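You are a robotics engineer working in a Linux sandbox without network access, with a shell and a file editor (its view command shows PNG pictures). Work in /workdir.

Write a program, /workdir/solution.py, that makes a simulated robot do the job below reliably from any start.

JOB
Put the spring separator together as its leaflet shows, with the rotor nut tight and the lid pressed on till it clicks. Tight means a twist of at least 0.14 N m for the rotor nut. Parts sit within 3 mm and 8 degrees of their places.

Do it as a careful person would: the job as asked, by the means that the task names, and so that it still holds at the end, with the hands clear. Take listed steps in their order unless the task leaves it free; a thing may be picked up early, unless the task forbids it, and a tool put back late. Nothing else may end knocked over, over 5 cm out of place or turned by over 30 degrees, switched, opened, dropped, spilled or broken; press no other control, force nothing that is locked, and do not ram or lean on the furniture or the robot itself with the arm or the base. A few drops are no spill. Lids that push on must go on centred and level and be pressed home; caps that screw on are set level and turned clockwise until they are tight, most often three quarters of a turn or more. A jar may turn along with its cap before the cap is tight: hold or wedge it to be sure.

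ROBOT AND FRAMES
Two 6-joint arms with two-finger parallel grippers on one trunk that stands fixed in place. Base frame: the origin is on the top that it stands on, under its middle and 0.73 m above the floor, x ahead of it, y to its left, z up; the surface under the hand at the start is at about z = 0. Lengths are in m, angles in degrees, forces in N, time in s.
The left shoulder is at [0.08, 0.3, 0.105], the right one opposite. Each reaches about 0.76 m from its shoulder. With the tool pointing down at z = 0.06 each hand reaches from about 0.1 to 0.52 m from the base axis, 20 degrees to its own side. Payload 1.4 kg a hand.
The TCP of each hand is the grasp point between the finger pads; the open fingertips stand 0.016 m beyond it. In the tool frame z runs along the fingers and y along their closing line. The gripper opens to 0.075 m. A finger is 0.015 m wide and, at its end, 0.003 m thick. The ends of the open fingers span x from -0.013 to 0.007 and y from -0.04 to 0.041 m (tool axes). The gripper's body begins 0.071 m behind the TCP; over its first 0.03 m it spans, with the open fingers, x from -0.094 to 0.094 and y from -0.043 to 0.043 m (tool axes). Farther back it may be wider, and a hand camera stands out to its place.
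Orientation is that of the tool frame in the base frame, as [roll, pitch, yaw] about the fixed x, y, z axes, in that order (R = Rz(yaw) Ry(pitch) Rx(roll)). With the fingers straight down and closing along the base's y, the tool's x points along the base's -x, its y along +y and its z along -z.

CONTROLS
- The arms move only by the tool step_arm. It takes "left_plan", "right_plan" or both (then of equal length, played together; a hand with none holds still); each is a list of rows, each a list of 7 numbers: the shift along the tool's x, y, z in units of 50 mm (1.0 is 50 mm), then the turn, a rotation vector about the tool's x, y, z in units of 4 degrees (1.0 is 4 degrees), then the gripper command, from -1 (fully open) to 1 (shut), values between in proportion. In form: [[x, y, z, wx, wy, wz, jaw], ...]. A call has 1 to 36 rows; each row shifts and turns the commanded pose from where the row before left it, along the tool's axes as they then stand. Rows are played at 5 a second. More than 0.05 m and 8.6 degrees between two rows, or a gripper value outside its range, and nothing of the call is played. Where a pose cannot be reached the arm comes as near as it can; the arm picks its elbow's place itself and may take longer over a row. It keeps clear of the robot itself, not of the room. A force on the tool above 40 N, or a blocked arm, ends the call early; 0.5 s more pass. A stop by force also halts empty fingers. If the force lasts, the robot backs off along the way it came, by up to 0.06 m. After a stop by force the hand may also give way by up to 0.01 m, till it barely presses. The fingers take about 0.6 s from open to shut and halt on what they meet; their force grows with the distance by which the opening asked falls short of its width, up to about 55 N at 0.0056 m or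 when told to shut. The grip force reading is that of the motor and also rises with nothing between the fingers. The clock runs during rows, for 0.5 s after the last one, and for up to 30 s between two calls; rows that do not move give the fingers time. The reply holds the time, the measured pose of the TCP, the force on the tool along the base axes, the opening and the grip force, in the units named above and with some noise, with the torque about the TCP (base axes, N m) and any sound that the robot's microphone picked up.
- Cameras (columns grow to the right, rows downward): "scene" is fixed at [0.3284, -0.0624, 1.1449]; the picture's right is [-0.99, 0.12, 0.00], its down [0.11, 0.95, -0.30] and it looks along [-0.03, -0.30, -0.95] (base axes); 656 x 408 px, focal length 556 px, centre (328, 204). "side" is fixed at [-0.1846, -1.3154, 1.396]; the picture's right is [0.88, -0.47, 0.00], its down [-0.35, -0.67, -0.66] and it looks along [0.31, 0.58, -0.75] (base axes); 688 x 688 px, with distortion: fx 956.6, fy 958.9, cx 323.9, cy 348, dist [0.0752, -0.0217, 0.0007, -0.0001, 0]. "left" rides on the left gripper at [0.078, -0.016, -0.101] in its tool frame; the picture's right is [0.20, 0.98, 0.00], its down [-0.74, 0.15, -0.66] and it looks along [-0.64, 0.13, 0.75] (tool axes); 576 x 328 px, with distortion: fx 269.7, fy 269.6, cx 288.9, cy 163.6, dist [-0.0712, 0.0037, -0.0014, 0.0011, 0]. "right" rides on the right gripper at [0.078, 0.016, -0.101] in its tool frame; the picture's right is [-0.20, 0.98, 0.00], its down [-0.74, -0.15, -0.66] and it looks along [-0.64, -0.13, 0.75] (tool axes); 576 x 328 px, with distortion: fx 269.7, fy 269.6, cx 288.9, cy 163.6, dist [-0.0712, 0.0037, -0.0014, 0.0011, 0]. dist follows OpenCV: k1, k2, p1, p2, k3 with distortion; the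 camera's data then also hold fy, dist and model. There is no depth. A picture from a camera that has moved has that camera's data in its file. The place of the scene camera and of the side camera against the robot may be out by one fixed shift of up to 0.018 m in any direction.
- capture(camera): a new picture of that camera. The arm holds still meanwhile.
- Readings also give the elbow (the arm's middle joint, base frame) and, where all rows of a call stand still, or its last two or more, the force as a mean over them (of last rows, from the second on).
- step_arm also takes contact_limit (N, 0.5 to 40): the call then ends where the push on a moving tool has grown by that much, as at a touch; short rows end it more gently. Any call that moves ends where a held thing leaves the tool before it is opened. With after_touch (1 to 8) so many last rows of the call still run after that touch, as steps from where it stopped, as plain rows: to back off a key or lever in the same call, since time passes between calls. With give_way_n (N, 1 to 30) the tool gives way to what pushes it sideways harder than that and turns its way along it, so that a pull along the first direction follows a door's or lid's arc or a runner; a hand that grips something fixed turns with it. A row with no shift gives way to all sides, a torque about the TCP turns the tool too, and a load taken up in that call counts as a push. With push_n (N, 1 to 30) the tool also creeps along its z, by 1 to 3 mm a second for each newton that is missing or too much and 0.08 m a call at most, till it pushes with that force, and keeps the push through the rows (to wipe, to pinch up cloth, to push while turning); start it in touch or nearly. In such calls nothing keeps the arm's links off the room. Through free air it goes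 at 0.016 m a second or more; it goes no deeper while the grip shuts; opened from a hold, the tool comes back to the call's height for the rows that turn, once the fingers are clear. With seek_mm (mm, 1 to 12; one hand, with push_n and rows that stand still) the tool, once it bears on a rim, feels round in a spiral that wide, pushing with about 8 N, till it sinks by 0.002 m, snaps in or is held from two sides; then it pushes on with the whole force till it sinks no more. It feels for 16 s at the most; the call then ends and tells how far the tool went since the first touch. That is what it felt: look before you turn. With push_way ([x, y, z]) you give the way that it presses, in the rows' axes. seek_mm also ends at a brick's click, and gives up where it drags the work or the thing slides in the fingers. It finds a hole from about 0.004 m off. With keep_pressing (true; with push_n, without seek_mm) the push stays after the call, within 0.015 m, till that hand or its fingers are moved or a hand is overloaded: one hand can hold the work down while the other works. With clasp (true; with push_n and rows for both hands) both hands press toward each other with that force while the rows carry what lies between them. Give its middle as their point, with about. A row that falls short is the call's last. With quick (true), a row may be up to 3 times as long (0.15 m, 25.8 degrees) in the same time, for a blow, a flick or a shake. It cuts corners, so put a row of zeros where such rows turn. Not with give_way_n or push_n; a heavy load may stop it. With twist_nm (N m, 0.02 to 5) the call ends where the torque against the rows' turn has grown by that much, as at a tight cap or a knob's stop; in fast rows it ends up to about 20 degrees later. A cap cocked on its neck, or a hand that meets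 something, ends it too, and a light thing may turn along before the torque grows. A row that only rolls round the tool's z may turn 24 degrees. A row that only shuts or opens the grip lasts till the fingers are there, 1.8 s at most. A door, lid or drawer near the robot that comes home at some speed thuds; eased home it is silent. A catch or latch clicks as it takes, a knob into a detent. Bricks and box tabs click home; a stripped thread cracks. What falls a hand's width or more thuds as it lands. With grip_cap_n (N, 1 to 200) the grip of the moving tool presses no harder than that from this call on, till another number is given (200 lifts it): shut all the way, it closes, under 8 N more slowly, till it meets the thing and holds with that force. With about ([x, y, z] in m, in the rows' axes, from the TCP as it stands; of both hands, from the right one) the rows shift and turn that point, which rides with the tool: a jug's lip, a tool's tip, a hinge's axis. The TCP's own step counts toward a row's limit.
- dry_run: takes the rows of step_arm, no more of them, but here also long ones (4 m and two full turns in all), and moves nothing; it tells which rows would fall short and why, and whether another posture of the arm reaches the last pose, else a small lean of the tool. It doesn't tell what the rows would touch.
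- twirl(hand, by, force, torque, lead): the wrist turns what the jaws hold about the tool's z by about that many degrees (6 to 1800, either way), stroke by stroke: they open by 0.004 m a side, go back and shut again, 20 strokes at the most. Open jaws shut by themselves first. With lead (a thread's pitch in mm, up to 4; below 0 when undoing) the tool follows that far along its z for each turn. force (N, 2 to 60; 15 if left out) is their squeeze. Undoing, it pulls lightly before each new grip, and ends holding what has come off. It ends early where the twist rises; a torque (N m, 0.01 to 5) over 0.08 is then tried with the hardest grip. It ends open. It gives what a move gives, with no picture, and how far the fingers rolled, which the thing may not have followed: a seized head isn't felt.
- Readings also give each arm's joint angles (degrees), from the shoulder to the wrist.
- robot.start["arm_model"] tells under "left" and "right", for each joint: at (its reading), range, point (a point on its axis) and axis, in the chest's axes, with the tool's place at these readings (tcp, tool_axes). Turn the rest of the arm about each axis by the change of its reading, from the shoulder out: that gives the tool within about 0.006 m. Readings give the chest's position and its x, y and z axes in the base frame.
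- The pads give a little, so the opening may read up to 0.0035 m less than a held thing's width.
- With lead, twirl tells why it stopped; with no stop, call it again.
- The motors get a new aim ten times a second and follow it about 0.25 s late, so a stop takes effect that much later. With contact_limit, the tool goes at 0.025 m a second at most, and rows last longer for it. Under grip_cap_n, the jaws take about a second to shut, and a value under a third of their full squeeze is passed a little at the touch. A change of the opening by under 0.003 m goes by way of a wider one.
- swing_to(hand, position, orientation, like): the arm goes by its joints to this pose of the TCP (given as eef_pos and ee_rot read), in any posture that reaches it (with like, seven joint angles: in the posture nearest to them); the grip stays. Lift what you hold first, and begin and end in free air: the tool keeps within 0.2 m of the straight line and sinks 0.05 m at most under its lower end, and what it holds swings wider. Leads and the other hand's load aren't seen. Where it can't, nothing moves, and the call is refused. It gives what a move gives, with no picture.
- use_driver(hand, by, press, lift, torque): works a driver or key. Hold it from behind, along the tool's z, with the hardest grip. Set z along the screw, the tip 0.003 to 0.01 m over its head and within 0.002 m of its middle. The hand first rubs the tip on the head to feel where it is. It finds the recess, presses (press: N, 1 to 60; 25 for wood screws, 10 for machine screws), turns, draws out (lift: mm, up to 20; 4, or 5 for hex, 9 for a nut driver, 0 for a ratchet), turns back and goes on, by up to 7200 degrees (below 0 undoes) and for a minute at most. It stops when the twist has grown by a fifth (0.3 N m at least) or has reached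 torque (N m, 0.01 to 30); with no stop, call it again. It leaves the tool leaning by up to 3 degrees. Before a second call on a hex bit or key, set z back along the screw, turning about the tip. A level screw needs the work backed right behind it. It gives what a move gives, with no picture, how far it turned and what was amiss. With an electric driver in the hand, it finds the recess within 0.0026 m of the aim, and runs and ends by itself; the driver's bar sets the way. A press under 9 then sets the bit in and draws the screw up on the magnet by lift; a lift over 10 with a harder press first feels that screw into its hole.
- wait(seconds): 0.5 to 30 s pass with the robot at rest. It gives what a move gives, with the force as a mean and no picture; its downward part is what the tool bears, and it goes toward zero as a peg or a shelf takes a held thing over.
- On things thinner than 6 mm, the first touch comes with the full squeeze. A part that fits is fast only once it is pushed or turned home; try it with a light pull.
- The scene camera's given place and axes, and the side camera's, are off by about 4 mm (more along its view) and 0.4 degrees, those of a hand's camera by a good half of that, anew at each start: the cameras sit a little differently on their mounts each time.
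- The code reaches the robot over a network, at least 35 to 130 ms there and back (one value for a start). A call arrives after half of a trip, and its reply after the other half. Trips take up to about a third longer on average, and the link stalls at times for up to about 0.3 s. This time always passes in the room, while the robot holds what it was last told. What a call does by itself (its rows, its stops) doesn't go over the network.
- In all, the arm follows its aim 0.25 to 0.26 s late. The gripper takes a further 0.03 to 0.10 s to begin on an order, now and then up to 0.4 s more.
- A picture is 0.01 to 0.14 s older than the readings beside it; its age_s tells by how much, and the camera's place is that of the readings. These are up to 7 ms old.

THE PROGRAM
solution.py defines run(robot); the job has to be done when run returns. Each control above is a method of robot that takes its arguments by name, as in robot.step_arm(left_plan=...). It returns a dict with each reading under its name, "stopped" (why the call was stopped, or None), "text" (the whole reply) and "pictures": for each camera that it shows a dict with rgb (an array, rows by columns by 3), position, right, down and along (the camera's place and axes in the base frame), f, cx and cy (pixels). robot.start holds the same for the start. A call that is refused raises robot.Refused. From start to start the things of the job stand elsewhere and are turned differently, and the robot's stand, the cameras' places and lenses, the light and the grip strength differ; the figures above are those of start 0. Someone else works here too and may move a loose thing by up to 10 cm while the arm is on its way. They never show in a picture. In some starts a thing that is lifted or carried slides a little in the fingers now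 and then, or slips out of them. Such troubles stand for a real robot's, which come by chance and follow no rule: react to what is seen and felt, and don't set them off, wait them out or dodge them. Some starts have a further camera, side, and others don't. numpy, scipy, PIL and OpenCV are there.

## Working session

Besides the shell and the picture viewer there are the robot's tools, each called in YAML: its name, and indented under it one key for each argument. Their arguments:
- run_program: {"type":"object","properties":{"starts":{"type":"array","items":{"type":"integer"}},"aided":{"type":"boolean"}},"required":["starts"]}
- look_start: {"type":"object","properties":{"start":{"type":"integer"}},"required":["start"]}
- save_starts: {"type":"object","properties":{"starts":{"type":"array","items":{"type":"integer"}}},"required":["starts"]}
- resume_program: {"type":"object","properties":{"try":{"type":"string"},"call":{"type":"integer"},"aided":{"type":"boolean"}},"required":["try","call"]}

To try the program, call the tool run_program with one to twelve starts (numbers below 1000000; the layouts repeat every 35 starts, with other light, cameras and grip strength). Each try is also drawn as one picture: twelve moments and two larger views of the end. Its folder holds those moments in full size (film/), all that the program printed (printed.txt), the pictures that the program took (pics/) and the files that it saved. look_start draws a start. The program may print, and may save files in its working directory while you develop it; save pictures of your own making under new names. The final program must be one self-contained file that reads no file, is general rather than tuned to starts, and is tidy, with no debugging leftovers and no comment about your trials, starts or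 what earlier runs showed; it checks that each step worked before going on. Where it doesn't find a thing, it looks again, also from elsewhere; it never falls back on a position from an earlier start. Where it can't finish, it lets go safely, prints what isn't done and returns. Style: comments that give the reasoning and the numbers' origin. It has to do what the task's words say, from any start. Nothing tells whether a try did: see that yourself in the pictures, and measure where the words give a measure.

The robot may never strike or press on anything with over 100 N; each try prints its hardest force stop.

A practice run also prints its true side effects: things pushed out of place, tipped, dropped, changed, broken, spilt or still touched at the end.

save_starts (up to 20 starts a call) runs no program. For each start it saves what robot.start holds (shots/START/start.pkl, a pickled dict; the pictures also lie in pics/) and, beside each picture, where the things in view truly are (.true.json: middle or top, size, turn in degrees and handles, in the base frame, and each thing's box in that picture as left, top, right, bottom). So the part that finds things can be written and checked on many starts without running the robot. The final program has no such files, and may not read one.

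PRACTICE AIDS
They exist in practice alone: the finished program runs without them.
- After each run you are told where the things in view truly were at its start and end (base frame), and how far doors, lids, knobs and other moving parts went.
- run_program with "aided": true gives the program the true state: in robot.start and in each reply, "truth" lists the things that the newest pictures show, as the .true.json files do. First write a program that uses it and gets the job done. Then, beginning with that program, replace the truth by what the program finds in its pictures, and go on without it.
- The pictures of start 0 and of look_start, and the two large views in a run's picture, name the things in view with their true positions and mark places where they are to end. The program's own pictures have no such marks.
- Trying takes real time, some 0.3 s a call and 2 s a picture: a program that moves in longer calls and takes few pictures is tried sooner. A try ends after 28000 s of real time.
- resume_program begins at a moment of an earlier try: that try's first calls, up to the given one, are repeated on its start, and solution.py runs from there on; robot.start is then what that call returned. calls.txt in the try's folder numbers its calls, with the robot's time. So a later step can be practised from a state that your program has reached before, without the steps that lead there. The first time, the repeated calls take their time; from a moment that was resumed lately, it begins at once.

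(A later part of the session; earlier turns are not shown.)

```bash
cd /workdir; cat src/p4_arm.py; cat src/p7_plan.py
```

```text
# ---------------------------------------------------------------- cameras and arms

class FixedCamera:
    """The scene or side camera: up to 18 mm and about 0.4 degrees from its given place."""

    def __init__(self, name, picture):
        self.name = name
        self.given = frame([picture['right'], picture['down'], picture['along']], picture['position'])
        self.spread = np.array([10, 10, 10, 0.4, 0.4, 0.4])
        self.errors = np.zeros(6)

    def camera(self, joints, errors):
        return self.given @ motion(errors + 0 * joints)


def finger_points():
    """One finger, with y counted outward from its pad: a plate, 12 mm wide and 3 thick at the tip.

    Its front edge is straight, its back slants at 45 degrees and it thickens
    toward the root, as side pictures of the gripper show.
    """
    points = []
    for z in (16, 13, 10, 6, 2, -3, -9, -16, -24, -32, -42, -52, -60):
        back = np.interp(-z, [-16, 32, 42], [-9, -58, -92])
        thick = np.interp(-z, [-16, 17, 52], [3, 10, 27])
        for x in np.linspace(back, 4, 2 + int((4 - back) / (5 if z > -10 else 10))):
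            points += [(x, 0, z), (x, thick, z)]
    return np.array(points)


FINGER = finger_points()
TIP = 16       # the fingertips, beyond the TCP
TIP_MIDDLE = -2.5  # their middle, along the tool's x
STIFFNESS = np.array([80, 80, 80, 40, 10, 10])  # of the joints, in N m per radian
WIDEST = 75    # the full opening
BACK = 32      # the hand stops this far short of a part, to look at it
PALM = np.array([(x, y, -72, 15) for x in (-82, -58, -34, -10) for y in (-40, -14, 14, 40)]
                + [(-44, 0, z, 31) for z in (-100, -130, -160, -190)])
PALM_FACE = np.array([(x, y, z) for x in (-94, -4) for y in (-66, 66) for z in (-62, -90)])
# The post between the arms: a round foot, then a tube that leans back.
POLE = np.array([(0, 0, z, 54) for z in (10, 40)] + [(-0.36 * (z - 90), 0, z, 34) for z in range(90, 600, 35)])


class Chain:
    """The kinematics of one arm as its readings have them."""

    def __init__(self, start, side):
        model, chest = start['arm_model'][side], np.array(start['chest position'])
        real = [i for i, (low, high) in enumerate(model['range']) if high > low]
        self.at, self.limits = np.array(model['at'])[real], np.array(model['range'])[real]
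        self.points = P = 1000 * (np.array(model['point'])[real] + chest)
        self.axes = A = unit(np.array(model['axis'])[real])
        self.tool = frame(model['tool_axes'], np.array(model['tcp']) + chest)
        # A turning base, three parallel hinges, and two wrist axes that meet: this has a closed inverse.
        wrist = P[5] + A[5] * ((P[4] - P[5]) @ A[5])
        self.wrist = apply(inverse(self.tool), wrist[None])[0]
        out = unit((wrist - P[0]) * [1, 1, 0])
        across = np.cross(Z, out)
        self.shoulder = (P[1] - P[0]) @ out, P[1][2]
        self.links = [length(np.cross(P[i + 1] - P[i], across)) for i in (1, 2)]
        self.links.append(abs((wrist - P[3]) @ np.cross(across, A[4])))
        pointing = self.tool[:3, 2]
        self.signs = np.sign([A[0] @ Z, *(A[1:4] @ across), A[4] @ np.cross(pointing, across), A[5] @ pointing])
        self.zero = self.at - self.signs * self._angles(self.tool)
        # Balls that hold the links, each with the joint that carries it; the wrist's motor stands out along its axis.
        balls = [(0, P[0] * [1, 1, 0] + h * Z, 42) for h in (30, 70, 110)]
        balls += [(i, P[i] + t * (P[i + 1] - P[i]), 38) for i in (1, 2) for t in np.linspace(0, 1, 7)]
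        above = np.cross(unit(P[3] - P[2]), across)  # the forearm leaves the elbow 60 mm above this line
        balls += [(2, P[2] + t * (P[3] - P[2]) + 60 * (1 - t) * above, 38) for t in (0.15, 0.35, 0.55)]
        balls += [(3, wrist + d * unit(P[4] - wrist), 33) for d in (45, 75)]
        self.carriers, self.balls, self.radii = map(np.array, zip(*balls))

    def _angles(self, T):
        R = T[..., :3, :3]
        wrist = T[..., :3, 3] + R @ self.wrist - self.points[0] * [1, 1, 0]
        out = unit(wrist * [1, 1, 0])
        across, pointing = np.cross(Z, out), R[..., 2]
        pitch = np.arctan2((pointing * out).sum(-1), -pointing[..., 2])
        aside = np.arcsin(np.clip((pointing * across).sum(-1), -1, 1))
        upper, fore, last = self.links
        r = length(wrist[..., :2]) - last * np.sin(pitch) - self.shoulder[0]
        h = wrist[..., 2] + last * np.cos(pitch) - self.shoulder[1]
        span = np.hypot(r, h)
        with np.errstate(invalid='ignore'):
            lift = np.arctan2(r, h) - np.arccos((upper ** 2 + span ** 2 - fore ** 2) / (2 * upper * span))
            elbow = np.arccos((span ** 2 - upper ** 2 - fore ** 2) / (2 * upper * fore))
        hinge = out * np.cos(pitch)[..., None] + Z * np.sin(pitch)[..., None]
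        roll = np.arctan2((R[..., 1] * hinge).sum(-1), -(R[..., 0] * hinge).sum(-1))
        swing = np.arctan2(out[..., 1], out[..., 0])
        return np.degrees(np.stack([swing, lift, elbow, np.pi - pitch - lift - elbow, aside, roll], -1))

    def joints_for(self, T):
        """The joint angles for tool poses; NaN where the arm is too short."""
        return self.zero + self.signs * self._angles(T)

    def margin(self, joints):
        """Degrees to the nearest end of a joint."""
        return np.nan_to_num(np.minimum(joints - self.limits[:, 0], self.limits[:, 1] - joints).min(-1), nan=-99)

    def moved(self, joints):
        """How each link has moved since the start."""
        F = turn(self.axes, joints - self.at)
        F[..., :3, 3] = self.points - (F[..., :3, :3] @ self.points[..., None])[..., 0]
        for i in range(1, 6):
            F[..., i, :, :] = F[..., i - 1, :, :] @ F[..., i, :, :]
        return F

    def forward(self, joints):
        return self.moved(joints)[..., 5, :, :] @ self.tool

    def loads(self, joints):
        """The torque of the arm's own weight on each joint (N m), from rough masses of the links."""
        F, P = self.moved(joints), self.points
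        masses = np.array([0, 1.2, 1.0, 0.45, 0.4, 0.7])
        middles = np.vstack([(P[:-1] + P[1:]) / 2, apply(self.tool, np.array([[-40.0, 0, -100]]))])
        middles, points = (apply(F, p[:, None])[..., 0, :] for p in (middles, P))
        beyond = np.triu(np.ones((6, 6))) * masses
        levers = beyond @ middles - beyond.sum(1)[:, None] * points
        axes = (F[..., :3, :3] @ self.axes[..., None])[..., 0]
        return (axes * np.cross(levers, -9.81e-3 * Z)).sum(-1)


class Arm:
    """An arm with what is known of its errors. Poses here are true ones; the robot gets them as it reads them."""

    # The errors, with how large they may be: the foot's shift and tilt, each
    # joint's zero, how much it gives per N m, and the camera's seat on the hand.
    FOOT, ZERO, GIVE, SEAT = slice(0, 6), slice(6, 12), slice(12, 18), slice(18, 24)
    spread = np.array([6, 6, 3, 0.6, 0.6, 0.01,
                       1, 1, 1, 3, 3, 3,
                       0.001, 0.1, 0.1, 0.4, 0.4, 0.4,
                       2, 2, 4, 0.4, 0.4, 0.4])

    def __init__(self, robot, side):
        self.robot, self.name = robot, side
        self.chain = Chain(robot.start, side)
        picture = robot.start['pictures'][side]
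        self.seat = inverse(self.chain.tool) @ frame(
            [picture['right'], picture['down'], picture['along']], picture['position'])
        lens = self.seat[:3, 3] - 12 * self.seat[:3, 2]
        stalk = [(*(lens * [t, t, 1]), 8) for t in (0, 0.2, 0.4, 0.6)]
        self.body = np.vstack([PALM, stalk, [(*lens, 21)]])
        self.foot = self.chain.points[0] * [1, 1, 0]
        self.errors = np.zeros(len(self.spread))
        self.gap = WIDEST   # how far the fingers are to open
        self.closed = False
        self.load = None    # the thing in the fingers,
        self.grip = None    # its pose in the tool's frame,
        self.anchor = None  # and that pose when it was grasped or last slid
        self.heard = ''     # the sounds since it was grasped
        self.barred = []    # postures that it could not get to
        self.read(robot.start)
        self.aim = self.joints  # where the motors' command would bring the joints in free air

    def read(self, reply):
        self.reply = reply
        self.heard += str(reply.get('heard', ''))
        R = Rotation.from_euler('xyz', reply[self.name + '_ee_rot'], degrees=True).as_matrix()
        self.joints = self.chain.joints_for(frame(R.T, reply[self.name + '_eef_pos']))
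        self.opening = 1000 * reply[self.name + '_opening']
        self.force = np.array(reply[self.name + '_ft_force'])
        self.torque = np.array(reply[self.name + '_ft_torque'])

    def _bent(self, joints, errors):
        return joints + errors[..., self.ZERO] + errors[..., self.GIVE] * self.chain.loads(joints)

    def _stand(self, errors):
        return shift(self.foot) @ motion(errors[..., self.FOOT]) @ shift(-self.foot)

    def tool(self, joints, errors=None):
        errors = self.errors if errors is None else errors
        return self._stand(errors) @ self.chain.forward(self._bent(joints, errors))

    def camera(self, joints, errors):
        return self.tool(joints, errors) @ self.seat @ motion(errors[..., self.SEAT])

    @property
    def pose(self):
        return self.tool(self.joints)

    @property
    def told(self):
        """Where the tool would be if nothing held the soft joints back."""
        return self.tool(self.aim)

    @property
    def eye(self):
        """The camera's pose in the tool's frame."""
        return self.seat @ motion(self.errors[self.SEAT])

    def joints_for(self, T):
        """The readings at which the tool truly is at T."""
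        bent = self.chain.joints_for(inverse(self._stand(self.errors)) @ T)
        known = np.nan_to_num(bent)
        joints = known
        for _ in range(3):
            joints = joints + known - self._bent(joints, self.errors)
        return joints + 0 * bent

    def eased(self, T, pivot=None):
        """T, tipped outward just enough for the wrist's range, which ends first high up.

        The pivot (tool frame) stays put: the load's foot, or else the fingertips.
        """
        if pivot is None:
            pivot = self.grip[:3, 3] if self.load else TIP * Z
        point = T[..., :3, 3] + (T[..., :3, :3] @ pivot[..., None])[..., 0]
        axis, tip, eased = np.cross(unit((point - self.foot) * [1, 1, 0]), Z), 0, T
        for _ in range(3):
            over = np.nan_to_num(self.joints_for(eased)[..., 3] - self.chain.limits[3, 1] + 2)
            tip = np.clip(tip + over / 1.5, 0, 10)  # a degree of lean unbends the wrist by about 1.5
            eased = shift(point) @ turn(axis, tip) @ shift(-point) @ T
        return eased

    def link_balls(self, joints):
        F = self._stand(self.errors) @ self.chain.moved(self._bent(joints, self.errors))
        return apply(F[..., self.chain.carriers, :, :], self.chain.balls[:, None])[..., 0, :]

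    @staticmethod
    def fingers(gap):
        one = FINGER + gap / 2 * Y
        return one, one * [1, -1, 1]

    def hand(self, gap):
        """Balls (x, y, z, radius) that stand for the hand, in the tool's frame."""
        points = np.vstack(self.fingers(gap))
        return np.vstack([np.c_[points, np.zeros(len(points))], self.body])

    def outside(self):
        """The same for the hand as it is, with its load."""
        if not self.load:
            return self.hand(self.gap)
        points = apply(self.grip, self.load.shape.points[::6])
        return np.vstack([np.c_[points, np.zeros(len(points))], self.hand(self.opening)])

    def balls(self):
        """Balls for the whole arm as it stands, in the base frame."""
        hand = self.hand(self.opening)
        return np.vstack([np.c_[apply(self.pose, hand[:, :3]), hand[:, 3]],
                          np.c_[self.link_balls(self.joints), self.chain.radii]])

    def springs(self, force, torque=0 * Z):
        """How far the joints' command has to lead them (degrees) to press on the load's foot like this (N, N m)."""
        F = self.chain.moved(self.joints)
        axes, points = (F[:, :3, :3] @ self.chain.axes[..., None])[..., 0], apply(F, self.chain.points[:, None])[:, 0]
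        levers = ((self.pose @ self.grip)[:3, 3] - points) / 1000
        return np.degrees((axes * (np.cross(levers, force) + torque)).sum(1) / STIFFNESS)

    def play(self, path, free=True):
        """Go through these joint readings; tells whether the last was reached without a stop.

        Rows are relative, so the command itself never shows. But whatever the joints miss
        it by in `free` air is sag, drift or friction, and the next move makes up for most of it.
        """
        path = np.reshape(path, (-1, 6))
        if self.chain.margin(path).min() < -1:
            raise Setback('the %s arm does not reach that far' % self.name)
        path = np.vstack([self.aim, np.clip(path, *self.chain.limits.T)])
        poses = self.chain.forward(np.vstack([self.aim] + [self.joint_line(a, b, 45) for a, b in zip(path, path[1:])]))
        steps = twist_of(inverse(poses[:-1]) @ poses[1:]) / [50, 50, 50, 4, 4, 4]
        rows = np.c_[steps, np.full(len(steps), 1 if self.closed else 1 - 2 * self.gap / WIDEST)].tolist()
        for first in range(0, len(rows), 36):
            before = self.opening
            self.read(self.robot.step_arm(**{self.name + '_plan': rows[first:first + 36]}))
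            if self.reply['stopped'] or extra(self.reply): log('REPLY', self.reply['stopped'], extra(self.reply), 'open', self.opening)
            if self.load and ('left the tool' in str(self.reply['stopped']) or self.opening < before - 6):
                part, self.load, self.aim = self.load, None, self.joints
                part.lost(self.pose @ self.grip)
                self.open()
                self.draw_back()
                raise Setback('the %s slipped out' % part.name)
            if self.reply['stopped'] or any('out of reach' in key for key in self.reply):
                self.aim = self.joints
                return False
        self.aim = path[-1] + 0.7 * free * (self.joints - path[-1])
        return True

    def line(self, goal, free=True):
        """Tell the tool to go straight to a pose, by 6 mm (or degrees) a row at most."""
        told = self.told
        count = int(length(twist_of(inverse(told) @ goal).reshape(2, 3)).max() / 6) + 1
        return self.play(self.joints_for(between(told, goal, np.arange(1, count + 1) / count)), free)

    def settle(self, goal, within):
        """Go to a pose in free air, and again until the tool is that near to it."""
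        goal = self.eased(goal)
        for _ in range(6):
            self.line(goal)
            if length((goal - self.pose)[:3, 3]) < within:
                return

    def shut(self):
        self.closed = True
        self.play([self.aim] * 2, free=False)

    def take(self, part, grip):
        self.load, self.grip, self.anchor, self.heard = part, grip, grip, ''
< truncated lines 298-346 >
... fixed = arm.link_balls(joints), arm.chain.carriers < 2
        points = np.concatenate([apply(arm.tool(joints), hand[:, :3]), links[:, ~fixed]], 1).astype(np.float32)
        radii = np.broadcast_to(np.r_[hand[:, 3], arm.chain.radii[~fixed]], points.shape[:2])
        scale = np.where(radii == 0, 1 if gap is None else 3.5, 1)
        # Another kit stands from about half a metre left of the base, with posts 120 mm tall.
        base = self.world.base
        floor = 125 * (points[..., 1] + radii > base.pose[1, 3] + 450) if base.spot else 0
        room = np.minimum(scale * (points[..., 2] - radii - floor), ROOMY)
        for thing, (place, seated) in (scene or self.scene()).items():
            shape, local = thing.shape, apply(inverse(place).astype(np.float32), points)
            padding = radii + 5 * (thing in self.world.leaflets)  # these are seen only from afar
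            near = np.maximum(shape.low - local, local - shape.high).max(-1) - padding < room
            apart = shape.distance(local[near]) - padding[near]
            room[near] = np.minimum(room[near], apart * (scale[near] if seated else 1))
        room = room.min(1)
        for barred in arm.barred:
            room[np.abs(joints - barred)[:, :5].max(1) < 5] = 0
        # The robot itself: the post, the other arm, and this arm's own foot and upper arm.
        some = (radii[0] > 0) | (np.arange(radii.shape[1]) % 8 == 0)
        balls = np.vstack([POLE] + [other.balls()[-len(other.body) - len(other.chain.radii):]
                                    for other in self.world.arms if other is not arm])
        apart = length(points[:, some, None] - balls[:, :3]) - balls[:, 3] - radii[:, some, None]
        some[len(hand):] = False
        own = length(points[:, some, None] - links[:, None, fixed]) - arm.chain.radii[fixed] - radii[:, some, None]
        return np.minimum(room, np.minimum(apart.min((1, 2)), own.min((1, 2))))

    def way(self, arm, goal):
        """The readings, row by row, of a clear way to the goal: straight if it can be, else raised or drawn in."""
        start = arm.aim
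        hand = arm.outside()
        raised = [np.array([0, -lift, 0, 0, 0, 0]) for lift in (0, 8, 18, 32)]
        routes = [[start, start + a, goal + b, goal] for a in raised for b in raised]
        routes += [[start, start + a, np.r_[start[0], DRAWN_IN, start[5]], np.r_[goal[0], DRAWN_IN, goal[5]], goal + b, goal]
                   for a in raised[:3] for b in raised[:3]]
        routes = [route for route in routes if arm.chain.margin(np.array(route[1:-1])).min() > -1]
        routes.sort(key=lambda route: np.abs(np.diff(route, axis=0)[:, :4]).max(1).sum())
        best = (-np.inf, None)
        for route in routes:
            path = np.vstack([start] + [arm.joint_line(a, b, 15) for a, b in zip(route, route[1:])])
            tools = arm.tool(path)
            gone = np.r_[0, np.cumsum(length(np.diff(tools[:, :3, 3], axis=0)))]

            def spare(have, wanted, slope):
                """Near its ends a way can't have much more than they have."""
                ramp = np.minimum(have[0] + slope * gone, have[-1] + slope * (gone[-1] - gone)) - 3
                return (have - np.minimum(wanted, ramp)).min()

            low = spare((apply(tools, hand[:, :3])[..., 2] - hand[:, 3]).min(1), CRUISE, 0.5) / 4
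            if low > best[0]:
                best = best_of([best, (min(low, spare(self.clearance(arm, path), 25, 0.3)), route)])
            if best[0] >= 0:
                break
        log('way', arm.name, '%.1f' % best[0], best[1] and (len(best[1]), best[1][0][1] - best[1][1][1], best[1][-1][1] - best[1][-2][1]))
        if best[0] < -10:
            arm.barred.append(goal)
            raise Setback('there is no clear way for the %s arm' % arm.name)
        route = best[1]
        return np.vstack([arm.joint_line(a, b) for a, b in zip(route, route[1:])] + [goal])

    def vantages(self, arm, target, distances, least=20):
        """Postures from which the hand's camera has the target between the picture's edge and the fingertips."""
        heading = np.degrees(np.arctan2(*(target - arm.foot)[1::-1]))
        leans = motion([(0, 0, 0, aside, -out, 0) for out in (-15, 0, 15, 30, 45, 60) for aside in (-20, 0, 20)])
        turns = turn(Z, heading) @ leans[:, None] @ turn(Z, np.arange(-120, 121, 20)) @ DOWN
        spots = apply(arm.eye, np.outer(distances, unit(np.array([0, -0.3, 1]))))
        joints = arm.joints_for((shift(target) @ turns[:, :, None] @ shift(-spots)).reshape(-1, 4, 4))
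        joints = joints[arm.chain.margin(joints) > 3]
        eyes, tips = arm.camera(joints, arm.errors)[:, :3, 3], arm.tool(joints)[:, :3, 3]
        joints = joints[(angle_between(unit(eyes - target), Z) < 55) & (tips[:, 2] > CRUISE + TIP)]
        return joints[self.clearance(arm, joints) > least] if len(joints) else joints

    def sight(self, arm, postures, target):
        """For each posture, by how much the camera's line to the target misses the things that stand about."""
        eyes = arm.camera(postures, arm.errors)[:, :3, 3]
        points = (target + (eyes - target)[:, None] * np.linspace(0.1, 0.8, 22)[:, None]).reshape(-1, 3)
        apart = [thing.shape.distance(apply(inverse(thing.pose), points)).reshape(len(eyes), -1).min(1)
                 for thing in self.world.things if length(thing.middle - target) > 8]
        return np.min(apart, 0, initial=ROOMY)

    def free_spots(self, part, shun=None):
        """Places on the table with room for the part and a hand, the best first. Around the base there is table."""
        world = self.world
        spots = TABLE_GRID[(length(TABLE_GRID - world.base.middle * [1, 1, 0]) < 220) & (TABLE_GRID[:, 0] > 130)]
        if shun is not None:
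            spots = spots[length((spots - shun)[:, :2]) > 170]
        room = np.full(len(spots), np.inf)
        for thing in world.things:
            if thing is not part:
                points = apply(thing.pose, thing.shape.points[::3])
                room = np.minimum(room, length(spots[:, None, :2] - points[:, :2]).min(1))
                room[thing.shape.distance(apply(inverse(thing.pose), spots + 3 * Z)) < 0] = 0
        room -= max(20, *(part.shape.high - part.shape.middle))
        merit = np.minimum(room, 60) - 0.15 * np.abs(length(spots - world.main.foot) - 340)
        best = []
        for i in np.argsort(-merit):
            if room[i] > 10 and all(length(spots[i] - other) > 70 for other in best):
                best.append(spots[i])
        return best[:5]

    def free_places(self, part, shun=None):
        """The part's ways of lying at those spots."""
        for spot, lies in product(self.free_spots(part, shun), part.rests):
            middle = apply(lies, part.shape.middle[None])[0] * [1, 1, 0]
            for yaw in range(0, 360, 30) if part.period or abs(lies[2, 2]) < 0.99 else [0]:
                yield shift(spot) @ turn(Z, yaw) @ shift(-middle) @ lies

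    def strokes(self, arm, nut, height, tool):
        """The longest clockwise run of turns, 8 degrees apart, for a hand at `tool` in the frame of the nut on its stud."""
        yaws = np.arange(360, -360, -8)
        joints = arm.joints_for(nut.place @ shift(height * Z) @ turn(Z, yaws) @ tool)
        able = arm.chain.margin(joints) > 1.5
        if able.any():
            able[able] = self.clearance(arm, joints[able], self.scene(gone=[nut]), NUT_GAP) > 2.5
        return max(np.split(yaws, np.flatnonzero(~able)), key=len)[1:]

    def ease(self, part, scene):
        """The least cost of just picking the part up."""
        cost = np.inf
        for arm in self.world.arms:
            if cost > 30:
                cost = min(cost, Station(self, arm, part, part.pose, RISE, scene).carry()[0])
        return cost

    def errand(self, part, direct=True, shun=None):
        """The best next move for a part, or None.

        Where no grasp serves both ends, the part is set down on the way, better placed or turned.
        """
        main, now = self.world.main, self.scene()
        then = self.scene(fitted=self.world.parts[:self.world.parts.index(part)])
        goal = Station(self, main, part, part.place, part.over, then)
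        cost, hold = Station(self, main, part, part.pose, RISE, now).carry(goal) if direct else (np.inf, None)
        best = cost - 15, hold and Errand(main, part, hold, None)  # 15 for the risk of handling it twice
        if cost < 45:
            return best[1]
        stops = [Station(self, main, part, place, RISE, then) for place in self.free_places(part, shun)]
        stops = sorted(stops, key=lambda stop: stop.bounds(goal).min())[:30]
        for arm in sorted(self.world.arms, key=lambda arm: arm is not main):
            here = Station(self, arm, part, part.pose, RISE, now)
            least = here.carry()[0]
            for stop in stops:
                if least + stop.bounds(goal).min() + 30 * (arm is not main) < best[0] - 8:
                    cost, hold = here.carry(Station(self, arm, part, stop.place, RISE, now))
                    cost += 30 * (arm is not main) + (stop.carry(goal)[0] if hold else 0)
                    if cost < best[0]:
                        best = cost, Errand(arm, part, hold, stop.place)
        log('errand', part.name, '%.0f' % best[0])
        return best[1]

    def next_move(self, part):
        """What to do next so as to fit this part, and without shutting in a later one."""
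        parts = self.world.parts
        loose = [other for other in parts if other.spot and not other.seated and other is not part]
        first, direct = part, True
        for other in loose:
            rest = [thing for thing in loose if thing is not other]
            in_seat = part.shape.distance(apply(inverse(part.place) @ other.pose, other.shape.points)).min() < 4
            afterwards = self.ease(other, self.scene([part], rest))
            if in_seat or afterwards > 25 and afterwards > self.ease(other, self.scene(gone=rest + [part])) + 6:
                first, direct = other, False
                break
        errand = self.errand(first, direct)
        if errand:
            return errand
        # Loose parts may be in the hand's way: move the one whose absence helps most, or else the nearest.
        others = [other for other in loose + [part] if other is not first]
        if self.ease(first, self.scene(gone=others)) + 10 < self.ease(first, self.scene()):
            blocker = min(others, key=lambda other: (round(min(self.ease(first, self.scene(gone=[other])), 99) / 10),
                                                     length(other.middle - first.middle)))
            errand = self.errand(blocker, False, shun=first.middle)
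        errand = errand or not direct and self.errand(part)
        if not errand:
            raise Setback('there is no way to grasp the ' + first.name)
        return errand


class Hold(NamedTuple):
    grasp: Grasp
    turned: np.ndarray  # the turn of the part that makes no difference
    gap: float          # how far to open


class Errand(NamedTuple):
    arm: Arm
    part: Part
    hold: Hold
    stop: np.ndarray  # where to set it down; None for its seat


class Station:
    """The ways in which an arm can hold a part at one place: by each grasp, at each turn that makes no difference."""

    def __init__(self, planner, arm, part, place, rise, scene, grasps=None):
        self.planner, self.arm, self.part, self.place, self.rise = planner, arm, part, place, rise
        self.scene = {thing: where for thing, where in scene.items() if thing is not part}
        self.grasps = grasps or part.grasps
        self.tools = place @ part.turns @ np.array([grasp.pose for grasp in self.grasps])[:, None]
        self.rough = np.full(self.tools.shape[:2], np.inf)  # the costs, but for clearance
        self.known = {}
        # Fingers that point down, more or less, stay off the table and can get there.
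        hand = arm.hand(self.grasps[0].width)
        able = self.tools[..., 2, 2] < -0.4
        able[able] = (self.tools[able][:, 2] @ np.c_[hand[:, :3], np.ones(len(hand))].T - hand[:, 3]).min(1) > 0.7
        if able.any():
            able[able] = arm.chain.margin(arm.joints_for(self.tools[able])) > -2
        if able.any():
            tools = self.tools[able]
            stops = self.stops(tools)
            margin = arm.chain.margin(arm.joints_for(stops)).min(1)
            tipped = length(twist_of(inverse(tools[:, None]) @ stops[:, [0, -1]])[..., 3:])
            awkward = 0.1 * angle_between(tools[:, :3, 2], -Z) + 0.3 * np.abs(90 - angle_between(tools[:, :3, 1], Z))
            self.rough[able] = np.where(margin > 1, 40 / np.clip(margin, 3, 20) + awkward + tipped @ [3, 1], np.inf)

    def stops(self, tools):
        """Each pose, with the hand drawn back from it and with the part lifted from it."""
        drawn = self.arm.eased(tools[:, None] @ shift(np.outer([0, 0.4, 1], -BACK * Z)), TIP * Z)
        foot = (inverse(tools) @ self.place)[:, None, :3, 3]
        return np.concatenate([drawn, self.arm.eased(shift(np.outer([0.4, 1], self.rise * Z)) @ tools[:, None], foot)], 1)

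    def best(self, index):
        """The least cost of one grasp here, clearance included, and the hold that has it."""
        if index not in self.known:
            grasp, able, best = self.grasps[index], np.flatnonzero(np.isfinite(self.rough[index])), (np.inf, None)
            joints = self.arm.joints_for(self.stops(self.tools[index, able])).reshape(-1, 6) if len(able) else ()
            for play, extra in ((16, 0), (8, 8)):  # a narrow opening asks for a surer aim
                if len(able) and best[0] > self.rough[index].min() + extra + 3:
                    gap = min(grasp.width + play, WIDEST)
                    room = self.planner.clearance(self.arm, joints, self.scene, gap).reshape(len(able), -1).min(1)
                    costs = self.rough[index, able] + extra + np.where(room > 2.5, 60 / np.clip(room, 1, 20), np.inf)
                    if costs.min() < best[0]:
                        best = costs.min(), Hold(grasp, self.part.turns[able[costs.argmin()]], gap)
            self.known[index] = best
        return self.known[index]

    def bounds(self, goal=None):
        """For each grasp, the least that it can cost to take the part from here (to the goal)."""
        return np.array([grasp.cost for grasp in self.grasps]) + self.rough.min(1) + 3 + (goal.rough.min(1) + 3 if goal else 0)

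    def carry(self, goal=None):
        """The least cost of taking the part from here (to the goal), and the hold for it."""
        bounds, best = self.bounds(goal), (np.inf, None)
        for index in np.argsort(bounds):
            if bounds[index] >= best[0] - 3:
                break
            cost, hold = self.best(index)
            if hold:
                cost += hold.grasp.cost + (goal.best(index)[0] if goal else 0)
                if cost < best[0]:
                    best = cost, hold
        return best
```

```bash
cd /workdir; cat src/p5_world.py src/p6_look.py; cat src/p9_debug.py
```

```text
# ---------------------------------------------------------------- what is where

# How sure a place is, as a shift and a turn about the base axes.
STANDING = np.array([30, 30, 0.2, 0.2, 0.2, 30])   # flat on the table, anywhere
PROPPED = np.array([30, 30, 4, 8, 8, 30])          # perhaps on the edge of something
SEATED = np.array([1.5, 1.5, 1, 1.5, 1.5, 3])       # in its seat, with the play that it has there
ASKEW = np.array([3, 3, 4, 4, 4, 4])               # at its seat, but perhaps not in it
HELD = np.array([0.5, 0.6, 0.5, 1, 1.5, 1.5])      # just grasped, along and about the tool's axes
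SLIDE = np.array([2, 0.7, 3, 2, 5, 3])             # after sliding in the fingers
LEEWAY = np.array([1, 1, 1, 1.5, 1.5, 1.5])        # added when searching, in case of a nudge
WOBBLE = np.array([0.2, 0.2, 0.2, 0.06, 0.06, 0.06])  # what the arm's error model leaves unexplained


class Spot:
    """One place of a thing, from being put there until being moved. Its pictures stay true for the arms' errors."""

    def __init__(self, pose, spread):
        self.pose, self.first, self.spread = pose, pose, spread
        self.seen_by, self.doubted = set(), False
        own = np.kron(np.eye(2), pose[:3, :3])
        self.firmness = own.T @ np.diag(1 / spread ** 2.0) @ own


class Thing:
    def __init__(self, name, shape, colour, period, rests=(np.eye(4),)):
        """It looks the same after a turn by `period` (0 if round); `rests` are the ways it can lie on the table."""
        self.name, self.shape, self.colour, self.period, self.rests = name, shape, colour, period, rests
        self.spot = None
        self.seated = False
        self.let_downs = []  # places where it was expected and wasn't

    def lost(self, place):
        self.let_downs.append(apply(place, self.shape.middle[None])[0])
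        self.spot, self.seated = None, False

    @property
    def pose(self):
        return self.spot.pose

    @property
    def middle(self):
        return apply(self.pose, self.shape.middle[None])[0]


class Grasp(NamedTuple):
    pose: np.ndarray  # of the tool, in the part's frame
    width: float
    cost: float


class Part(Thing):
    """A thing to be fitted: how it is held, and where it goes."""
    grasps = ()
    slack = False  # still to be tightened or pressed home

    def held(self, width, faces, depths, asides=(0,), cost=0, leans=np.arange(0, 136, 7.5)):
        """Add grasps, leaning every way. The pads close across `width` along the y of the frames `faces`,
        with the fingertips `depths` beyond their origins; the deeper the better."""
        choices = product(range(len(faces)), np.union1d(leans, np.negative(leans)), depths, asides)
        face, lean, deep, aside = np.transpose(list(choices))
        poses = faces[face.astype(int)] @ turn(Y, lean) @ DOWN @ shift(np.c_[aside - TIP_MIDDLE, 0 * deep, deep - TIP])
        # The fingers have to miss the rest of the part, open or shut, even when 1.5 mm too deep.
        fingers = np.vstack(Arm.fingers(width + 2) + Arm.fingers(width + 16)) + 1.5 * Z
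        points = apply(poses, fingers[fingers[:, 2] > -45]).astype(np.float32)
        free = self.shape.distance(points.reshape(-1, 3)).reshape(len(poses), -1).min(1) > 0.3
        costs = cost + 2 * (max(depths) - deep) + np.abs(aside - np.median(asides))
        self.grasps += tuple(Grasp(pose, width, cost) for pose, cost in zip(poses[free], costs[free]))

    def fitted(self, carrier, at, entries, over, twist):
        """Its foot comes to lie `at` in the carrier's frame. It comes straight down from `over` mm higher,
        and has to be on its mark at each of the heights `entries`, where it may be twisted to and fro."""
        self.carrier, self.seat, self.entries, self.over, self.twist = carrier, shift(at), entries, over, twist

    @property
    def place(self):
        return (self.carrier.pose if self.carrier.seated else self.carrier.place) @ self.seat

    @property
    def in_place(self):
        """Within 2.5 mm and 4 degrees of its seat, inside the job's 3 and 8; a slack part stands up to 8 mm proud."""
        off = twist_of(inverse(self.place @ self.turns) @ self.pose)
        turned = np.abs(off[:, 5]).min() if self.period else 0
        off = off[np.abs(off[:, 5]).argmin()]
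        return max(length(off[:2]), off[2] - 5.5 * self.slack) < 2.5 and max(length(off[3:5]), turned) < 4

    @property
    def turns(self):
        """The turns about its axis that make no difference."""
        return turn(Z, np.arange(0, 360, self.period or 15))


def adjoint(T):
    """Takes a small twist in T's own frame to the frame that T is given in."""
    R = T[:3, :3]
    return np.block([[R, np.radians(np.cross(T[:3, 3], R.T).T)], [np.zeros((3, 3)), R]])


class Survey:
    """All fits so far, solved together for the places of the things and the errors of the cameras and arms."""

    def __init__(self, rigs):
        self.rigs, self.spots, self.sightings = rigs, [], []
        self.solve()

    @staticmethod
    def whitened(fit):
        """The fit as six equations of unit noise, root @ twist = target, allowing for the camera's wobble."""
        A = adjoint(inverse(fit.pose))
        keep = inverse(np.eye(6) + fit.H @ (A @ np.diag(WOBBLE ** 2) @ A.T + np.outer(fit.depth, fit.depth)))
        values, vectors = np.linalg.eigh(keep @ fit.H)
        roots = np.sqrt(np.maximum(values, 1e-4))
        return roots[:, None] * vectors.T, vectors.T @ keep @ fit.b / roots

    def surprise(self, fit, spot):
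        """Chi squared of the fit against what was known; about 6 if the thing is still at this spot."""
        root, target = self.whitened(fit)
        miss = target - root @ twist_of(inverse(fit.view.pose @ fit.pose) @ spot.pose)
        return miss @ np.linalg.solve(np.eye(6) + root @ self.doubt(fit.view, spot) @ root.T, miss)

    def add(self, fit, spot):
        if spot not in self.spots:
            self.spots.append(spot)
        self.sightings.append((fit.view.rig, fit.view.joints, spot, fit.pose, *self.whitened(fit)))
        self.solve()
        fit.view.refresh()

    def _columns(self, owner):
        first = 0
        for other in self.rigs + self.spots:
            size = 6 if isinstance(other, Spot) else len(other.errors)
            if other is owner:
                return np.arange(first, first + size)
            first += size

    @staticmethod
    def _offsets(rig, joints, places, seen):
        """The twist from each fit to where the survey has the thing, and its change with the rig's errors."""
        errors = rig.errors + 1e-3 * np.eye(len(rig.errors) + 1)[:, None, 1:]
        twists = twist_of(inverse(rig.camera(joints, errors) @ seen) @ places)
        return twists[0], np.moveaxis(twists[1:] - twists[0], 0, -1) / 1e-3

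    def solve(self, rounds=2):
        size = sum(len(rig.errors) for rig in self.rigs) + 6 * len(self.spots)
        columns = {owner: self._columns(owner) for owner in self.rigs + self.spots}
        for lap in range(rounds):
            H, b = np.zeros((size, size)), np.zeros(size)
            for spot in self.spots:
                H[np.ix_(columns[spot], columns[spot])] = spot.firmness
                b[columns[spot]] = spot.firmness @ twist_of(inverse(spot.pose) @ spot.first)
            for rig in self.rigs:
                H[columns[rig], columns[rig]] = 1 / rig.spread ** 2
                b[columns[rig]] = -rig.errors / rig.spread ** 2
                own = [sighting for sighting in self.sightings if sighting[0] is rig]
                if not own:
                    continue
                _, joints, spots, seen, roots, wanted = zip(*own)
                offsets, slopes = self._offsets(rig, np.array(joints), np.array([s.pose for s in spots]), np.array(seen))
                for i, (spot, root, target) in enumerate(zip(spots, roots, wanted)):
                    miss = target - root @ offsets[i]
                    J = np.hstack([root @ slopes[i], root])
                    # A fit that disagrees with all the rest is a wrong one; a new one gets its say first.
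                    fresh = lap == 0 and own[i] is self.sightings[-1]
                    weight = 1 if fresh else 1 / (1 + miss @ miss / 30)
                    both = np.r_[columns[rig], columns[spot]]
                    H[np.ix_(both, both)] += weight * J.T @ J
                    b[both] += weight * J.T @ miss
            self.covariance = inverse(H)
            step = self.covariance @ b
            for rig in self.rigs:
                rig.errors = rig.errors + step[columns[rig]]
            for spot in self.spots:
                spot.pose = spot.pose @ motion(step[columns[spot]])

    def doubt(self, view, spot):
        """The covariance of a spot's pose as this view should see it, in the thing's frame."""
        seen = view.from_base @ spot.pose
        slopes = self._offsets(view.rig, view.joints[None], spot.pose, seen)[1][0]
        A, rig = adjoint(inverse(seen)), self._columns(view.rig)
        doubt = A @ np.diag(WOBBLE ** 2) @ A.T
        if spot not in self.spots:
            return doubt + slopes @ self.covariance[np.ix_(rig, rig)] @ slopes.T + inverse(spot.firmness)
        J, both = np.hstack([slopes, np.eye(6)]), np.r_[rig, self._columns(spot)]
        return doubt + J @ self.covariance[np.ix_(both, both)] @ J.T


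class World:
    """The things on the table and the robot's ways of looking at them."""

    def __init__(self, robot):
        self.robot = robot
        self.arms = [Arm(robot, 'right'), Arm(robot, 'left')]
        pictures = robot.start['pictures']
        self.cameras = [FixedCamera(name, pictures[name]) for name in ('scene', 'side') if name in pictures]
        self.survey = Survey(self.arms + self.cameras)
        self.base = Thing('base', base_shape(), 'grey', 360)
        self.base.seated = True
        self.cup = Part('catch cup', cup_shape(), 'blue', 0)
        self.rotor = Part('rotor', rotor_shape(), 'orange', 90)
        self.nut = Part('rotor nut', nut_shape(), 'steel', 0)
        self.drum = Part('drum', drum_shape(), 'cream', 360)
        self.gate = Part('chute gate', gate_shape(), 'black', 180, [motion([-18.5, 0, 5.8, 0, 90, 0])])
        self.lid = Part('lid', lid_shape(), 'blue', 0)
        self.hopper = Part('hopper', hopper_shape(), 'orange', 0)
        self.cup.held(55, shift([50 * Z]), (10, 6))
        self.rotor.held(20, shift(19.5 * Z) @ turn(Z, np.arange(0, 90, 15)), (7, 5, 3, 1))
        self.nut.held(24.2, shift([8 * Z]), (5, 3.5, 2, 0.5))
        for x in (62, 72, 88):
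            self.drum.held(24, shift([x, 0, 37]) @ turn(Z, [0, 180]), (7,), cost=(x - 62) / 5)
        wall = turn(Z, np.arange(0, 360, 30))[:, None] @ shift([0, 38.75, 58]) @ turn(Z, [0, 180])
        self.drum.held(5, wall.reshape(-1, 4, 4), (5,), asides=(1, 4.5, 8), cost=30)
        self.gate.held(21.6, shift([29.3 * Z]), (3.5, 2, 0.5, -1), asides=(-1, 0, 1), leans=range(33, 62, 4))
        self.gate.held(21.6, shift([29.3 * Z]), (3.5, 1.5, -0.5, -2.5), asides=(-6, -3, 0, 3, 6), leans=range(60, 136, 10))
        self.gate.held(37, motion([[0, 0, 18.5, 90, 0, 0]]) @ turn(Y, 90) @ turn(Z, [0, 180]), (3.5, 2, 0.5), cost=8)
        self.lid.held(32, shift([20 * Z]), (6, 4, 2, 0))
        self.hopper.held(56, shift([41 * Z]), (8, 5))
        self.cup.fitted(self.base, (98, 0, 5.5), (6.5,), over=25, twist=5)
        self.rotor.fitted(self.base, (0, 0, 73), (36, 22), over=48, twist=22)
        self.nut.fitted(self.base, (0, 0, 99), (10,), over=28, twist=22)
        self.drum.fitted(self.base, (0, 0, 70), (8,), over=54, twist=3)
        self.gate.fitted(self.drum, (68, 0, 29), (18.5,), over=30, twist=2)
        self.lid.fitted(self.drum, (0, 0, 54.8), (7.2,), over=22, twist=3.5)
        self.hopper.fitted(self.lid, (0, 0, 12.5), (14.5,), over=27, twist=12)
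        self.nut.slack = self.lid.slack = True
        self.rest = Thing('gate rest', rest_shape(), 'wood', 180)
        self.leaflets = [Thing('leaflet', leaflet_shape(), 'paper', 360) for _ in range(2)]
        self.parts = [self.cup, self.rotor, self.nut, self.drum, self.gate, self.lid, self.hopper]

    @property
    def things(self):
        return [thing for thing in [self.base, self.rest] + self.leaflets + self.parts if thing.spot]

    @property
    def main(self):
        """The arm that does the fitting; the other only fetches what that one can't reach."""
        return min(self.arms, key=lambda arm: length(arm.foot - self.base.middle) if self.base.spot else 0)

    def view(self, rig, picture=None):
        """A picture, with the robot's own parts marked in it."""
        picture = picture or self.robot.capture(camera=rig.name)['pictures'][rig.name]
        joints = np.zeros(6)
        if rig in self.arms:
            # The picture's own pose is given ten times as finely as the tool's.
            taken = frame([picture['right'], picture['down'], picture['along']], picture['position'])
            joints = rig.joints = rig.chain.joints_for(taken @ inverse(rig.seat))
        view = View(picture, rig, joints)
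        balls = np.vstack([POLE] + [arm.balls() for arm in self.arms if arm is not rig])
        view.cover_balls(apply(view.from_base, balls[:, :3]), balls[:, 3] + 6)
        if rig in self.arms:
            for finger in rig.fingers(rig.opening):
                view.cover_block(apply(inverse(rig.eye), finger), 5)
            view.cover_block(apply(inverse(rig.eye), PALM_FACE), 5)
        return view

    def others(self, view, thing):
        """What may hide the thing in this view."""
        placed = [(other, other.pose) for other in self.things]
        placed += [(arm.load, arm.pose @ arm.grip) for arm in self.arms if arm.load]
        return [(other.shape, view.from_base @ place) for other, place in placed if other is not thing]

    def note(self, thing, fit, spot):
        thing.spot = spot
        spot.seen_by.add(fit.view.rig)
        self.survey.add(fit, spot)

    def track(self, view, thing):
        """Fit a thing where it should be. If it is plainly not there, forget its place."""
        spot = thing.spot
        pose, others = view.from_base @ spot.pose, self.others(view, thing)
        share = view.outline(thing.shape, pose, others)[3]
        if share < 0.15 or (view.rig in self.arms and length(pose[:3, 3]) > 450):
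            return None
        fit = view.find_near(thing, pose, others, self.survey.doubt(view, spot) + np.diag(LEEWAY ** 2))
        if not fit or fit.merit < 0.36 or self.survey.surprise(fit, spot) > 40: log('    track', thing.name, 'share %.2f' % share, fit and 'merit %.2f chi %.1f' % (fit.merit, self.survey.surprise(fit, spot)))
        if fit and fit.merit > 0.36:
            if self.survey.surprise(fit, spot) < 40:
                self.note(thing, fit, spot)
                return fit
            if thing in self.parts and share > 0.4:  # it has been nudged, along the table or in its seat's play
                place = view.pose @ fit.pose
                slid = shift((place - spot.pose)[:3, 3] * [1, 1, 0]) @ spot.pose
                self.note(thing, fit, Spot(place if thing.seated else slid, spot.spread))
                return fit
        elif share > 0.7 and thing in self.parts and not thing.seated:
            thing.lost(spot.pose)
        return None

    def search_seat(self, view, part):
        """Look for a part at its seat, however it lies there; tells whether it was seen."""
        spot = Spot(part.place @ shift(2 * Z), ASKEW)
        fit = view.find_near(part, view.from_base @ spot.pose, self.others(view, part), self.survey.doubt(view, spot))
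        log('search seat', part.name, fit and 'merit %.2f share %.2f' % (fit.merit, fit.share))
        if fit and fit.merit > 0.38 and fit.share > 0.3:
            self.note(part, fit, spot)
            return True
        return False

    def search(self, view, thing):
        """Look all over the picture for a thing whose place isn't known."""
        others = self.others(view, thing)
        if thing in self.leaflets:  # they stand in a row at the back, facing the robot
            seeds, reach, swing, spread = [(500, y, 0) for y in range(-500, 601, 100)], 70, 6, PROPPED
        else:
            seeds, reach, swing = view.blobs(thing, others)[:6], max(20, 0.7 * thing.shape.radius), 180
            spread = PROPPED if thing is self.gate else STANDING
        found = []
        for seed in seeds:
            score, place = view.find_on_table(thing, seed, thing.rests[0], others, reach, swing)
            if score < 0.4 or self.overlaps(thing, place):
                continue
            spot = Spot(place, spread)
            fit = view.align(thing, view.from_base @ place, others, self.survey.doubt(view, spot), score)
            if fit:
                middle = apply(place, thing.shape.middle[None])
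                tried = sum(length(middle - old)[0] < 15 for old in thing.let_downs)
                found.append((fit.merit * min(1, 0.4 + 0.7 * fit.share) * 0.85 ** tried, (fit, spot)))
        merit, best = best_of(found + [(0, None)])
        log('search', view.rig.name, thing.name, np.sort([f[0] for f in found])[::-1].round(2), best and best[1].pose[:3, 3].round())
        if merit > (0.3 if thing in self.leaflets else 0.4):
            self.note(thing, *best)

    def overlaps(self, thing, place):
        """Whether the thing would stand in another there, or on an arm's mounting plate."""
        middle = apply(place, thing.shape.middle[None])[0]
        if any((np.abs(middle - arm.foot)[:2] < (42, 105)).all() for arm in self.arms):
            return True
        if thing in self.leaflets:
            return any(other.spot and length(other.middle - middle) < 400 for other in self.leaflets)
        return any(other is not thing and not (thing is self.gate and other is self.base)
                   and length((other.middle - middle)[:2]) < 25 for other in self.things)

    def follow_load(self, view):
        """Bring the held part's place in the fingers up to date.

        The camera sees it from the same side every time, so a second picture adds nothing, and one
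        says little about its distance. The grasp told that better, unless the part has slid since.
        """
        arm = view.rig
        part, A = arm.load, adjoint(inverse(arm.anchor) @ shift(10 * Z))
        held, slid = (A @ np.diag(spread ** 2) @ A.T for spread in (HELD, SLIDE))
        pose, others = inverse(arm.eye) @ arm.grip, self.others(view, part)
        fits = [view.find_near(part, pose, others, wider * slid) for wider in (0.25, 1, 4)]
        merit, fit = best_of([(fit.merit, fit) for fit in fits if fit] + [(0.36, None)])
        if not fit:
            log('  load', part.name, 'NOT SEEN', [f and round(f.merit, 2) for f in fits])
            return
        root, target = Survey.whitened(fit)
        miss = target - root @ twist_of(inverse(arm.eye @ fit.pose) @ arm.anchor)
        for doubt in (held, slid):
            pull = np.linalg.solve(np.eye(6) + root @ doubt @ root.T, miss)
            arm.grip = arm.anchor @ motion(doubt @ root.T @ pull)
            log('  load', part.name, 'merit %.2f share %.2f chi %.1f' % (fit.merit, fit.share, miss @ pull), 'off anchor', twist_of(shift(-10 * Z) @ arm.grip @ inverse(arm.anchor) @ shift(10 * Z)), 'open %.1f' % arm.opening)
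            if miss @ pull < 25:
                break
        if doubt is slid:
            arm.anchor = arm.grip

    def look(self, rig, picture=None, search=False):
        """Take a picture and bring all places up to date by it."""
        view = self.view(rig, picture)
        view.fits = {thing: self.track(view, thing) for thing in self.things if thing not in self.leaflets}
        log('look', rig.name, ' '.join('%s %.2f' % (t.name[-5:], f.merit) for t, f in view.fits.items() if f))
        if search:
            # Of two things of one colour, the one whose model doesn't fit the other comes first.
            for thing in (*self.leaflets, self.base, self.drum, self.lid, self.cup, self.rotor, self.hopper,
                          self.rest, self.gate, self.nut):
                if not thing.spot and not any(arm.load is thing for arm in self.arms):
                    self.search(view, thing)
        return view



# DEBUG
import pickle, time, traceback, sys, types, io
np.set_printoptions(linewidth=200, suppress=True, precision=2)
VERBOSE = True
RESUME = None
LOG = []
def log(*a):
    if VERBOSE: LOG.append(' '.join(map(str, a)))
    if VERBOSE == 2: print(LOG[-1])

def extra(r):
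    return {k: v for k, v in r.items() if k not in ('t', 'stopped', 'text', 'pictures', 'truth', 'taken') and not k.startswith('chest') and not any(k.startswith(s + t) for s in ('left', 'right') for t in ('_', ' joints'))} or ''

def truth(r, *names):
    return [(t['name'][-5:], np.round(1000 * np.array(t['centre'])), t['yaw'], t['tilt']) for t in r.get('truth', []) if t['name'] in names]

class Recorder:
    def __init__(s, robot):
        s.robot, s.start, s.Refused, s.calls = robot, robot.start, robot.Refused, []
    def __getattr__(s, name):
        if name.startswith('__'): raise AttributeError(name)
        def call(**k):
            try:
                r = getattr(s.robot, name)(**k)
            except s.Refused as e:
                s.calls.append((name, k, str(e))); raise
            c = dict(r); c['pictures'] = {n: {**p, 'rgb': cv2.imencode('.png', p['rgb'])[1]} for n, p in r.get('pictures', {}).items()}
            s.calls.append((name, k, c))
            if name == 'capture': log('[%d]' % len(s.calls))
            return r
        return call
    def save(s):
        with open('log.txt', 'w') as f: f.write('\n'.join(LOG) + '\n')
        with open('rec.pkl', 'wb') as f: pickle.dump((dict(s.start), s.calls), f)
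        with open('states.pkl', 'wb') as f: pickle.dump(STATES, f)
        with open('ckpt.pkl', 'wb') as f: pickle.dump(CKPT, f)

STATES, CKPT = {}, {}
_view = World.view
def _spy(w, rig, picture=None):
    v = _view(w, rig, picture)
    if hasattr(w.robot, 'calls'):
        everything = [w.base, w.rest] + w.leaflets + w.parts
        STATES[len(w.robot.calls)] = dict(errors=[r.errors.copy() for r in w.arms + w.cameras], poses=[t.spot and (t.pose.copy(), t.seated) for t in everything],
            arms=[(a.joints, a.opening, a.load and everything.index(a.load), a.grip) for a in w.arms])
    return v
World.view = _spy

def _shared(w):
    out = {'robot': w.robot}
    for i, t in enumerate([w.base, w.rest] + w.leaflets + w.parts):
        out['shape%d' % i] = t.shape
        if t in w.parts: out['grasps%d' % i] = t.grasps
    return out

def checkpoint(fitter):
    w = fitter.world
    if not hasattr(w.robot, 'calls'): return
    ids = {id(v): k for k, v in _shared(w).items()}
    class P(pickle.Pickler):
        def persistent_id(s, o):
            if isinstance(o, type) and globals().get(o.__name__) is o and o.__module__ == Fitter.__module__: return 'class:' + o.__name__
            return ids.get(id(o))
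    replies = [a.reply for a in w.arms]
    for a in w.arms: a.reply = {k: v for k, v in a.reply.items() if k != 'pictures'}
    f = io.BytesIO()
    try: P(f).dump(fitter)
    except Exception as e: log('ckpt failed', e)
    CKPT[len(w.robot.calls)] = f.getvalue(); log('CKPT', len(w.robot.calls))

def restore(folder, n, robot):
    start = pickle.load(open(folder + '/rec.pkl', 'rb'))[0]
    w = World(types.SimpleNamespace(start=start)); w.robot = robot; shared = _shared(w)
    class U(pickle.Unpickler):
        def persistent_load(s, k): return globals()[k[6:]] if k.startswith('class:') else shared[k]
    return U(io.BytesIO(pickle.load(open(folder + '/ckpt.pkl', 'rb'))[n])).load(), start

def run(robot):
    robot = Recorder(robot); t0 = time.time(), time.process_time()
    try:
        fitter = None
        if RESUME:
            fitter, robot.start = restore(*RESUME, robot)
            robot.calls = [('skip', {}, '')] * RESUME[1]
        main(robot, fitter)
    except Exception:
        log(traceback.format_exc()); print(traceback.format_exc()[-600:])
    print('calls', len(robot.calls), 'real %.0f cpu %.0f' % (time.time() - t0[0], time.process_time() - t0[1]))
    robot.save()
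```

```bash
cd /workdir; sed -n 294,320p src/p4_arm.py; sed -n 1,30p src/p7_plan.py; echo ------; grep -n "REPLY\|SETBACK\|^way" runs/023_start7/log.txt | cut -c1-400; grep -n "REPLY\|SETBACK" runs/023_start{3,8,12}/log.txt | cut -c1-330
```

```text
        self.play([self.aim] * 2, free=False)

    def take(self, part, grip):
        self.load, self.grip, self.anchor, self.heard = part, grip, grip, ''

    def open(self):
        """Let go, after easing off: a hand that still pressed would jump."""
        self.play(self.joints, free=False)
        self.closed, self.load = False, None
        self.play([self.aim] * 2, free=False)

    def drawn_back(self, T):
        return self.eased(T @ shift(-BACK * Z), TIP * Z)

    def draw_back(self):
        self.line(self.drawn_back(self.pose))

    def joint_line(self, start, end, step=30):
        """Readings from `start` to `end`, so close that no row goes over `step` mm or 8.2 degrees."""
        poses = self.chain.forward(np.linspace(start, end, 21))
        moves = twist_of(inverse(poses[:-1]) @ poses[1:])
        count = 20 * max(length(moves[:, :3]).max() / step, length(moves[:, 3:]).max() / 8.2)
        return np.linspace(start, end, int(count) + 2)[1:]

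# ---------------------------------------------------------------- getting about

ROOMY = 40     # clearances beyond this are all the same
CRUISE = 72    # a hand travels this high: over the tallest loose part (62), wherever it has been moved to
RISE = 30      # and lifts it this far straight up
NUT_GAP = 36   # the opening between two strokes: 6 mm a side
DRAWN_IN = np.array([-35, 115, 75, 90])  # shoulder, elbow and wrist with the hand high and near the arm's foot


class Planner:
    """Finds postures and ways that keep an arm clear of everything known."""

    def __init__(self, world):
        self.world = world

    def scene(self, fitted=(), gone=()):
        """Where everything is, or would be with these parts fitted and those out of the way."""
        places = {thing: (thing.pose, thing.seated) for thing in self.world.things}
        places.update({part: (part.place, True) for part in fitted if not part.seated})
        return {thing: place for thing, place in places.items() if thing not in gone}

    def clearance(self, arm, joints, scene=None, gap=None):
        """For each posture, the least distance of the arm, load and all, from anything else.

        With a `gap` it is for grasping. The table and what is assembled are known so
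        well that a fingertip's millimetre from them then counts as 3.5.
        """
        hand = arm.outside() if gap is None else arm.hand(gap)
        links, fixed = arm.link_balls(joints), arm.chain.carriers < 2
        points = np.concatenate([apply(arm.tool(joints), hand[:, :3]), links[:, ~fixed]], 1).astype(np.float32)
------
18:way left 15.0 (4, np.float64(0.0), np.float64(0.0))
19:REPLY stopped in row 14 (left hand): the arm was blocked; the commanded pose is now the measured one {'the left forearm leant on something, up to 18 N': '', 'stops so far': 1, 'stopped in row 14 (left hand)': 'the arm was blocked; the commanded pose is now the measured one'} open 75.0
runs/023_start3/log.txt:70:REPLY None {'right hand out of reach, approached as far as the arm can': 'row 22 (row 22: the arm would meet the other arm; short by 0.005 m and 2.0 degrees)'} open 36.4
runs/023_start3/log.txt:71:SETBACK the right arm was stopped on its way
runs/023_start3/log.txt:287:REPLY stopped in row 1 (right hand): the held thing left the tool; the commanded pose is now the measured one {'stopped in row 1 (right hand)': 'the held thing left the tool; the commanded pose is now the measured one'} open 0.0
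runs/023_start3/log.txt:288:SETBACK the right arm does not reach that far
runs/023_start3/log.txt:435:REPLY None {'heard': 'snap'} open 31.2
runs/023_start8/log.txt:135:REPLY stopped in row 7 (right hand): the held thing left the tool; the commanded pose is now the measured one {'stopped in row 7 (right hand)': 'the held thing left the tool; the commanded pose is now the measured one'} open 0.0
runs/023_start8/log.txt:136:SETBACK the rotor nut slipped out
runs/023_start8/log.txt:479:REPLY None {'heard': 'snap'} open 31.2
runs/023_start12/log.txt:73:SETBACK the rotor is not where it was
runs/023_start12/log.txt:80:SETBACK the rotor is not where it was
runs/023_start12/log.txt:127:SETBACK the rotor nut wants a second look
runs/023_start12/log.txt:397:REPLY None {'heard': 'snap'} open 31.0
```

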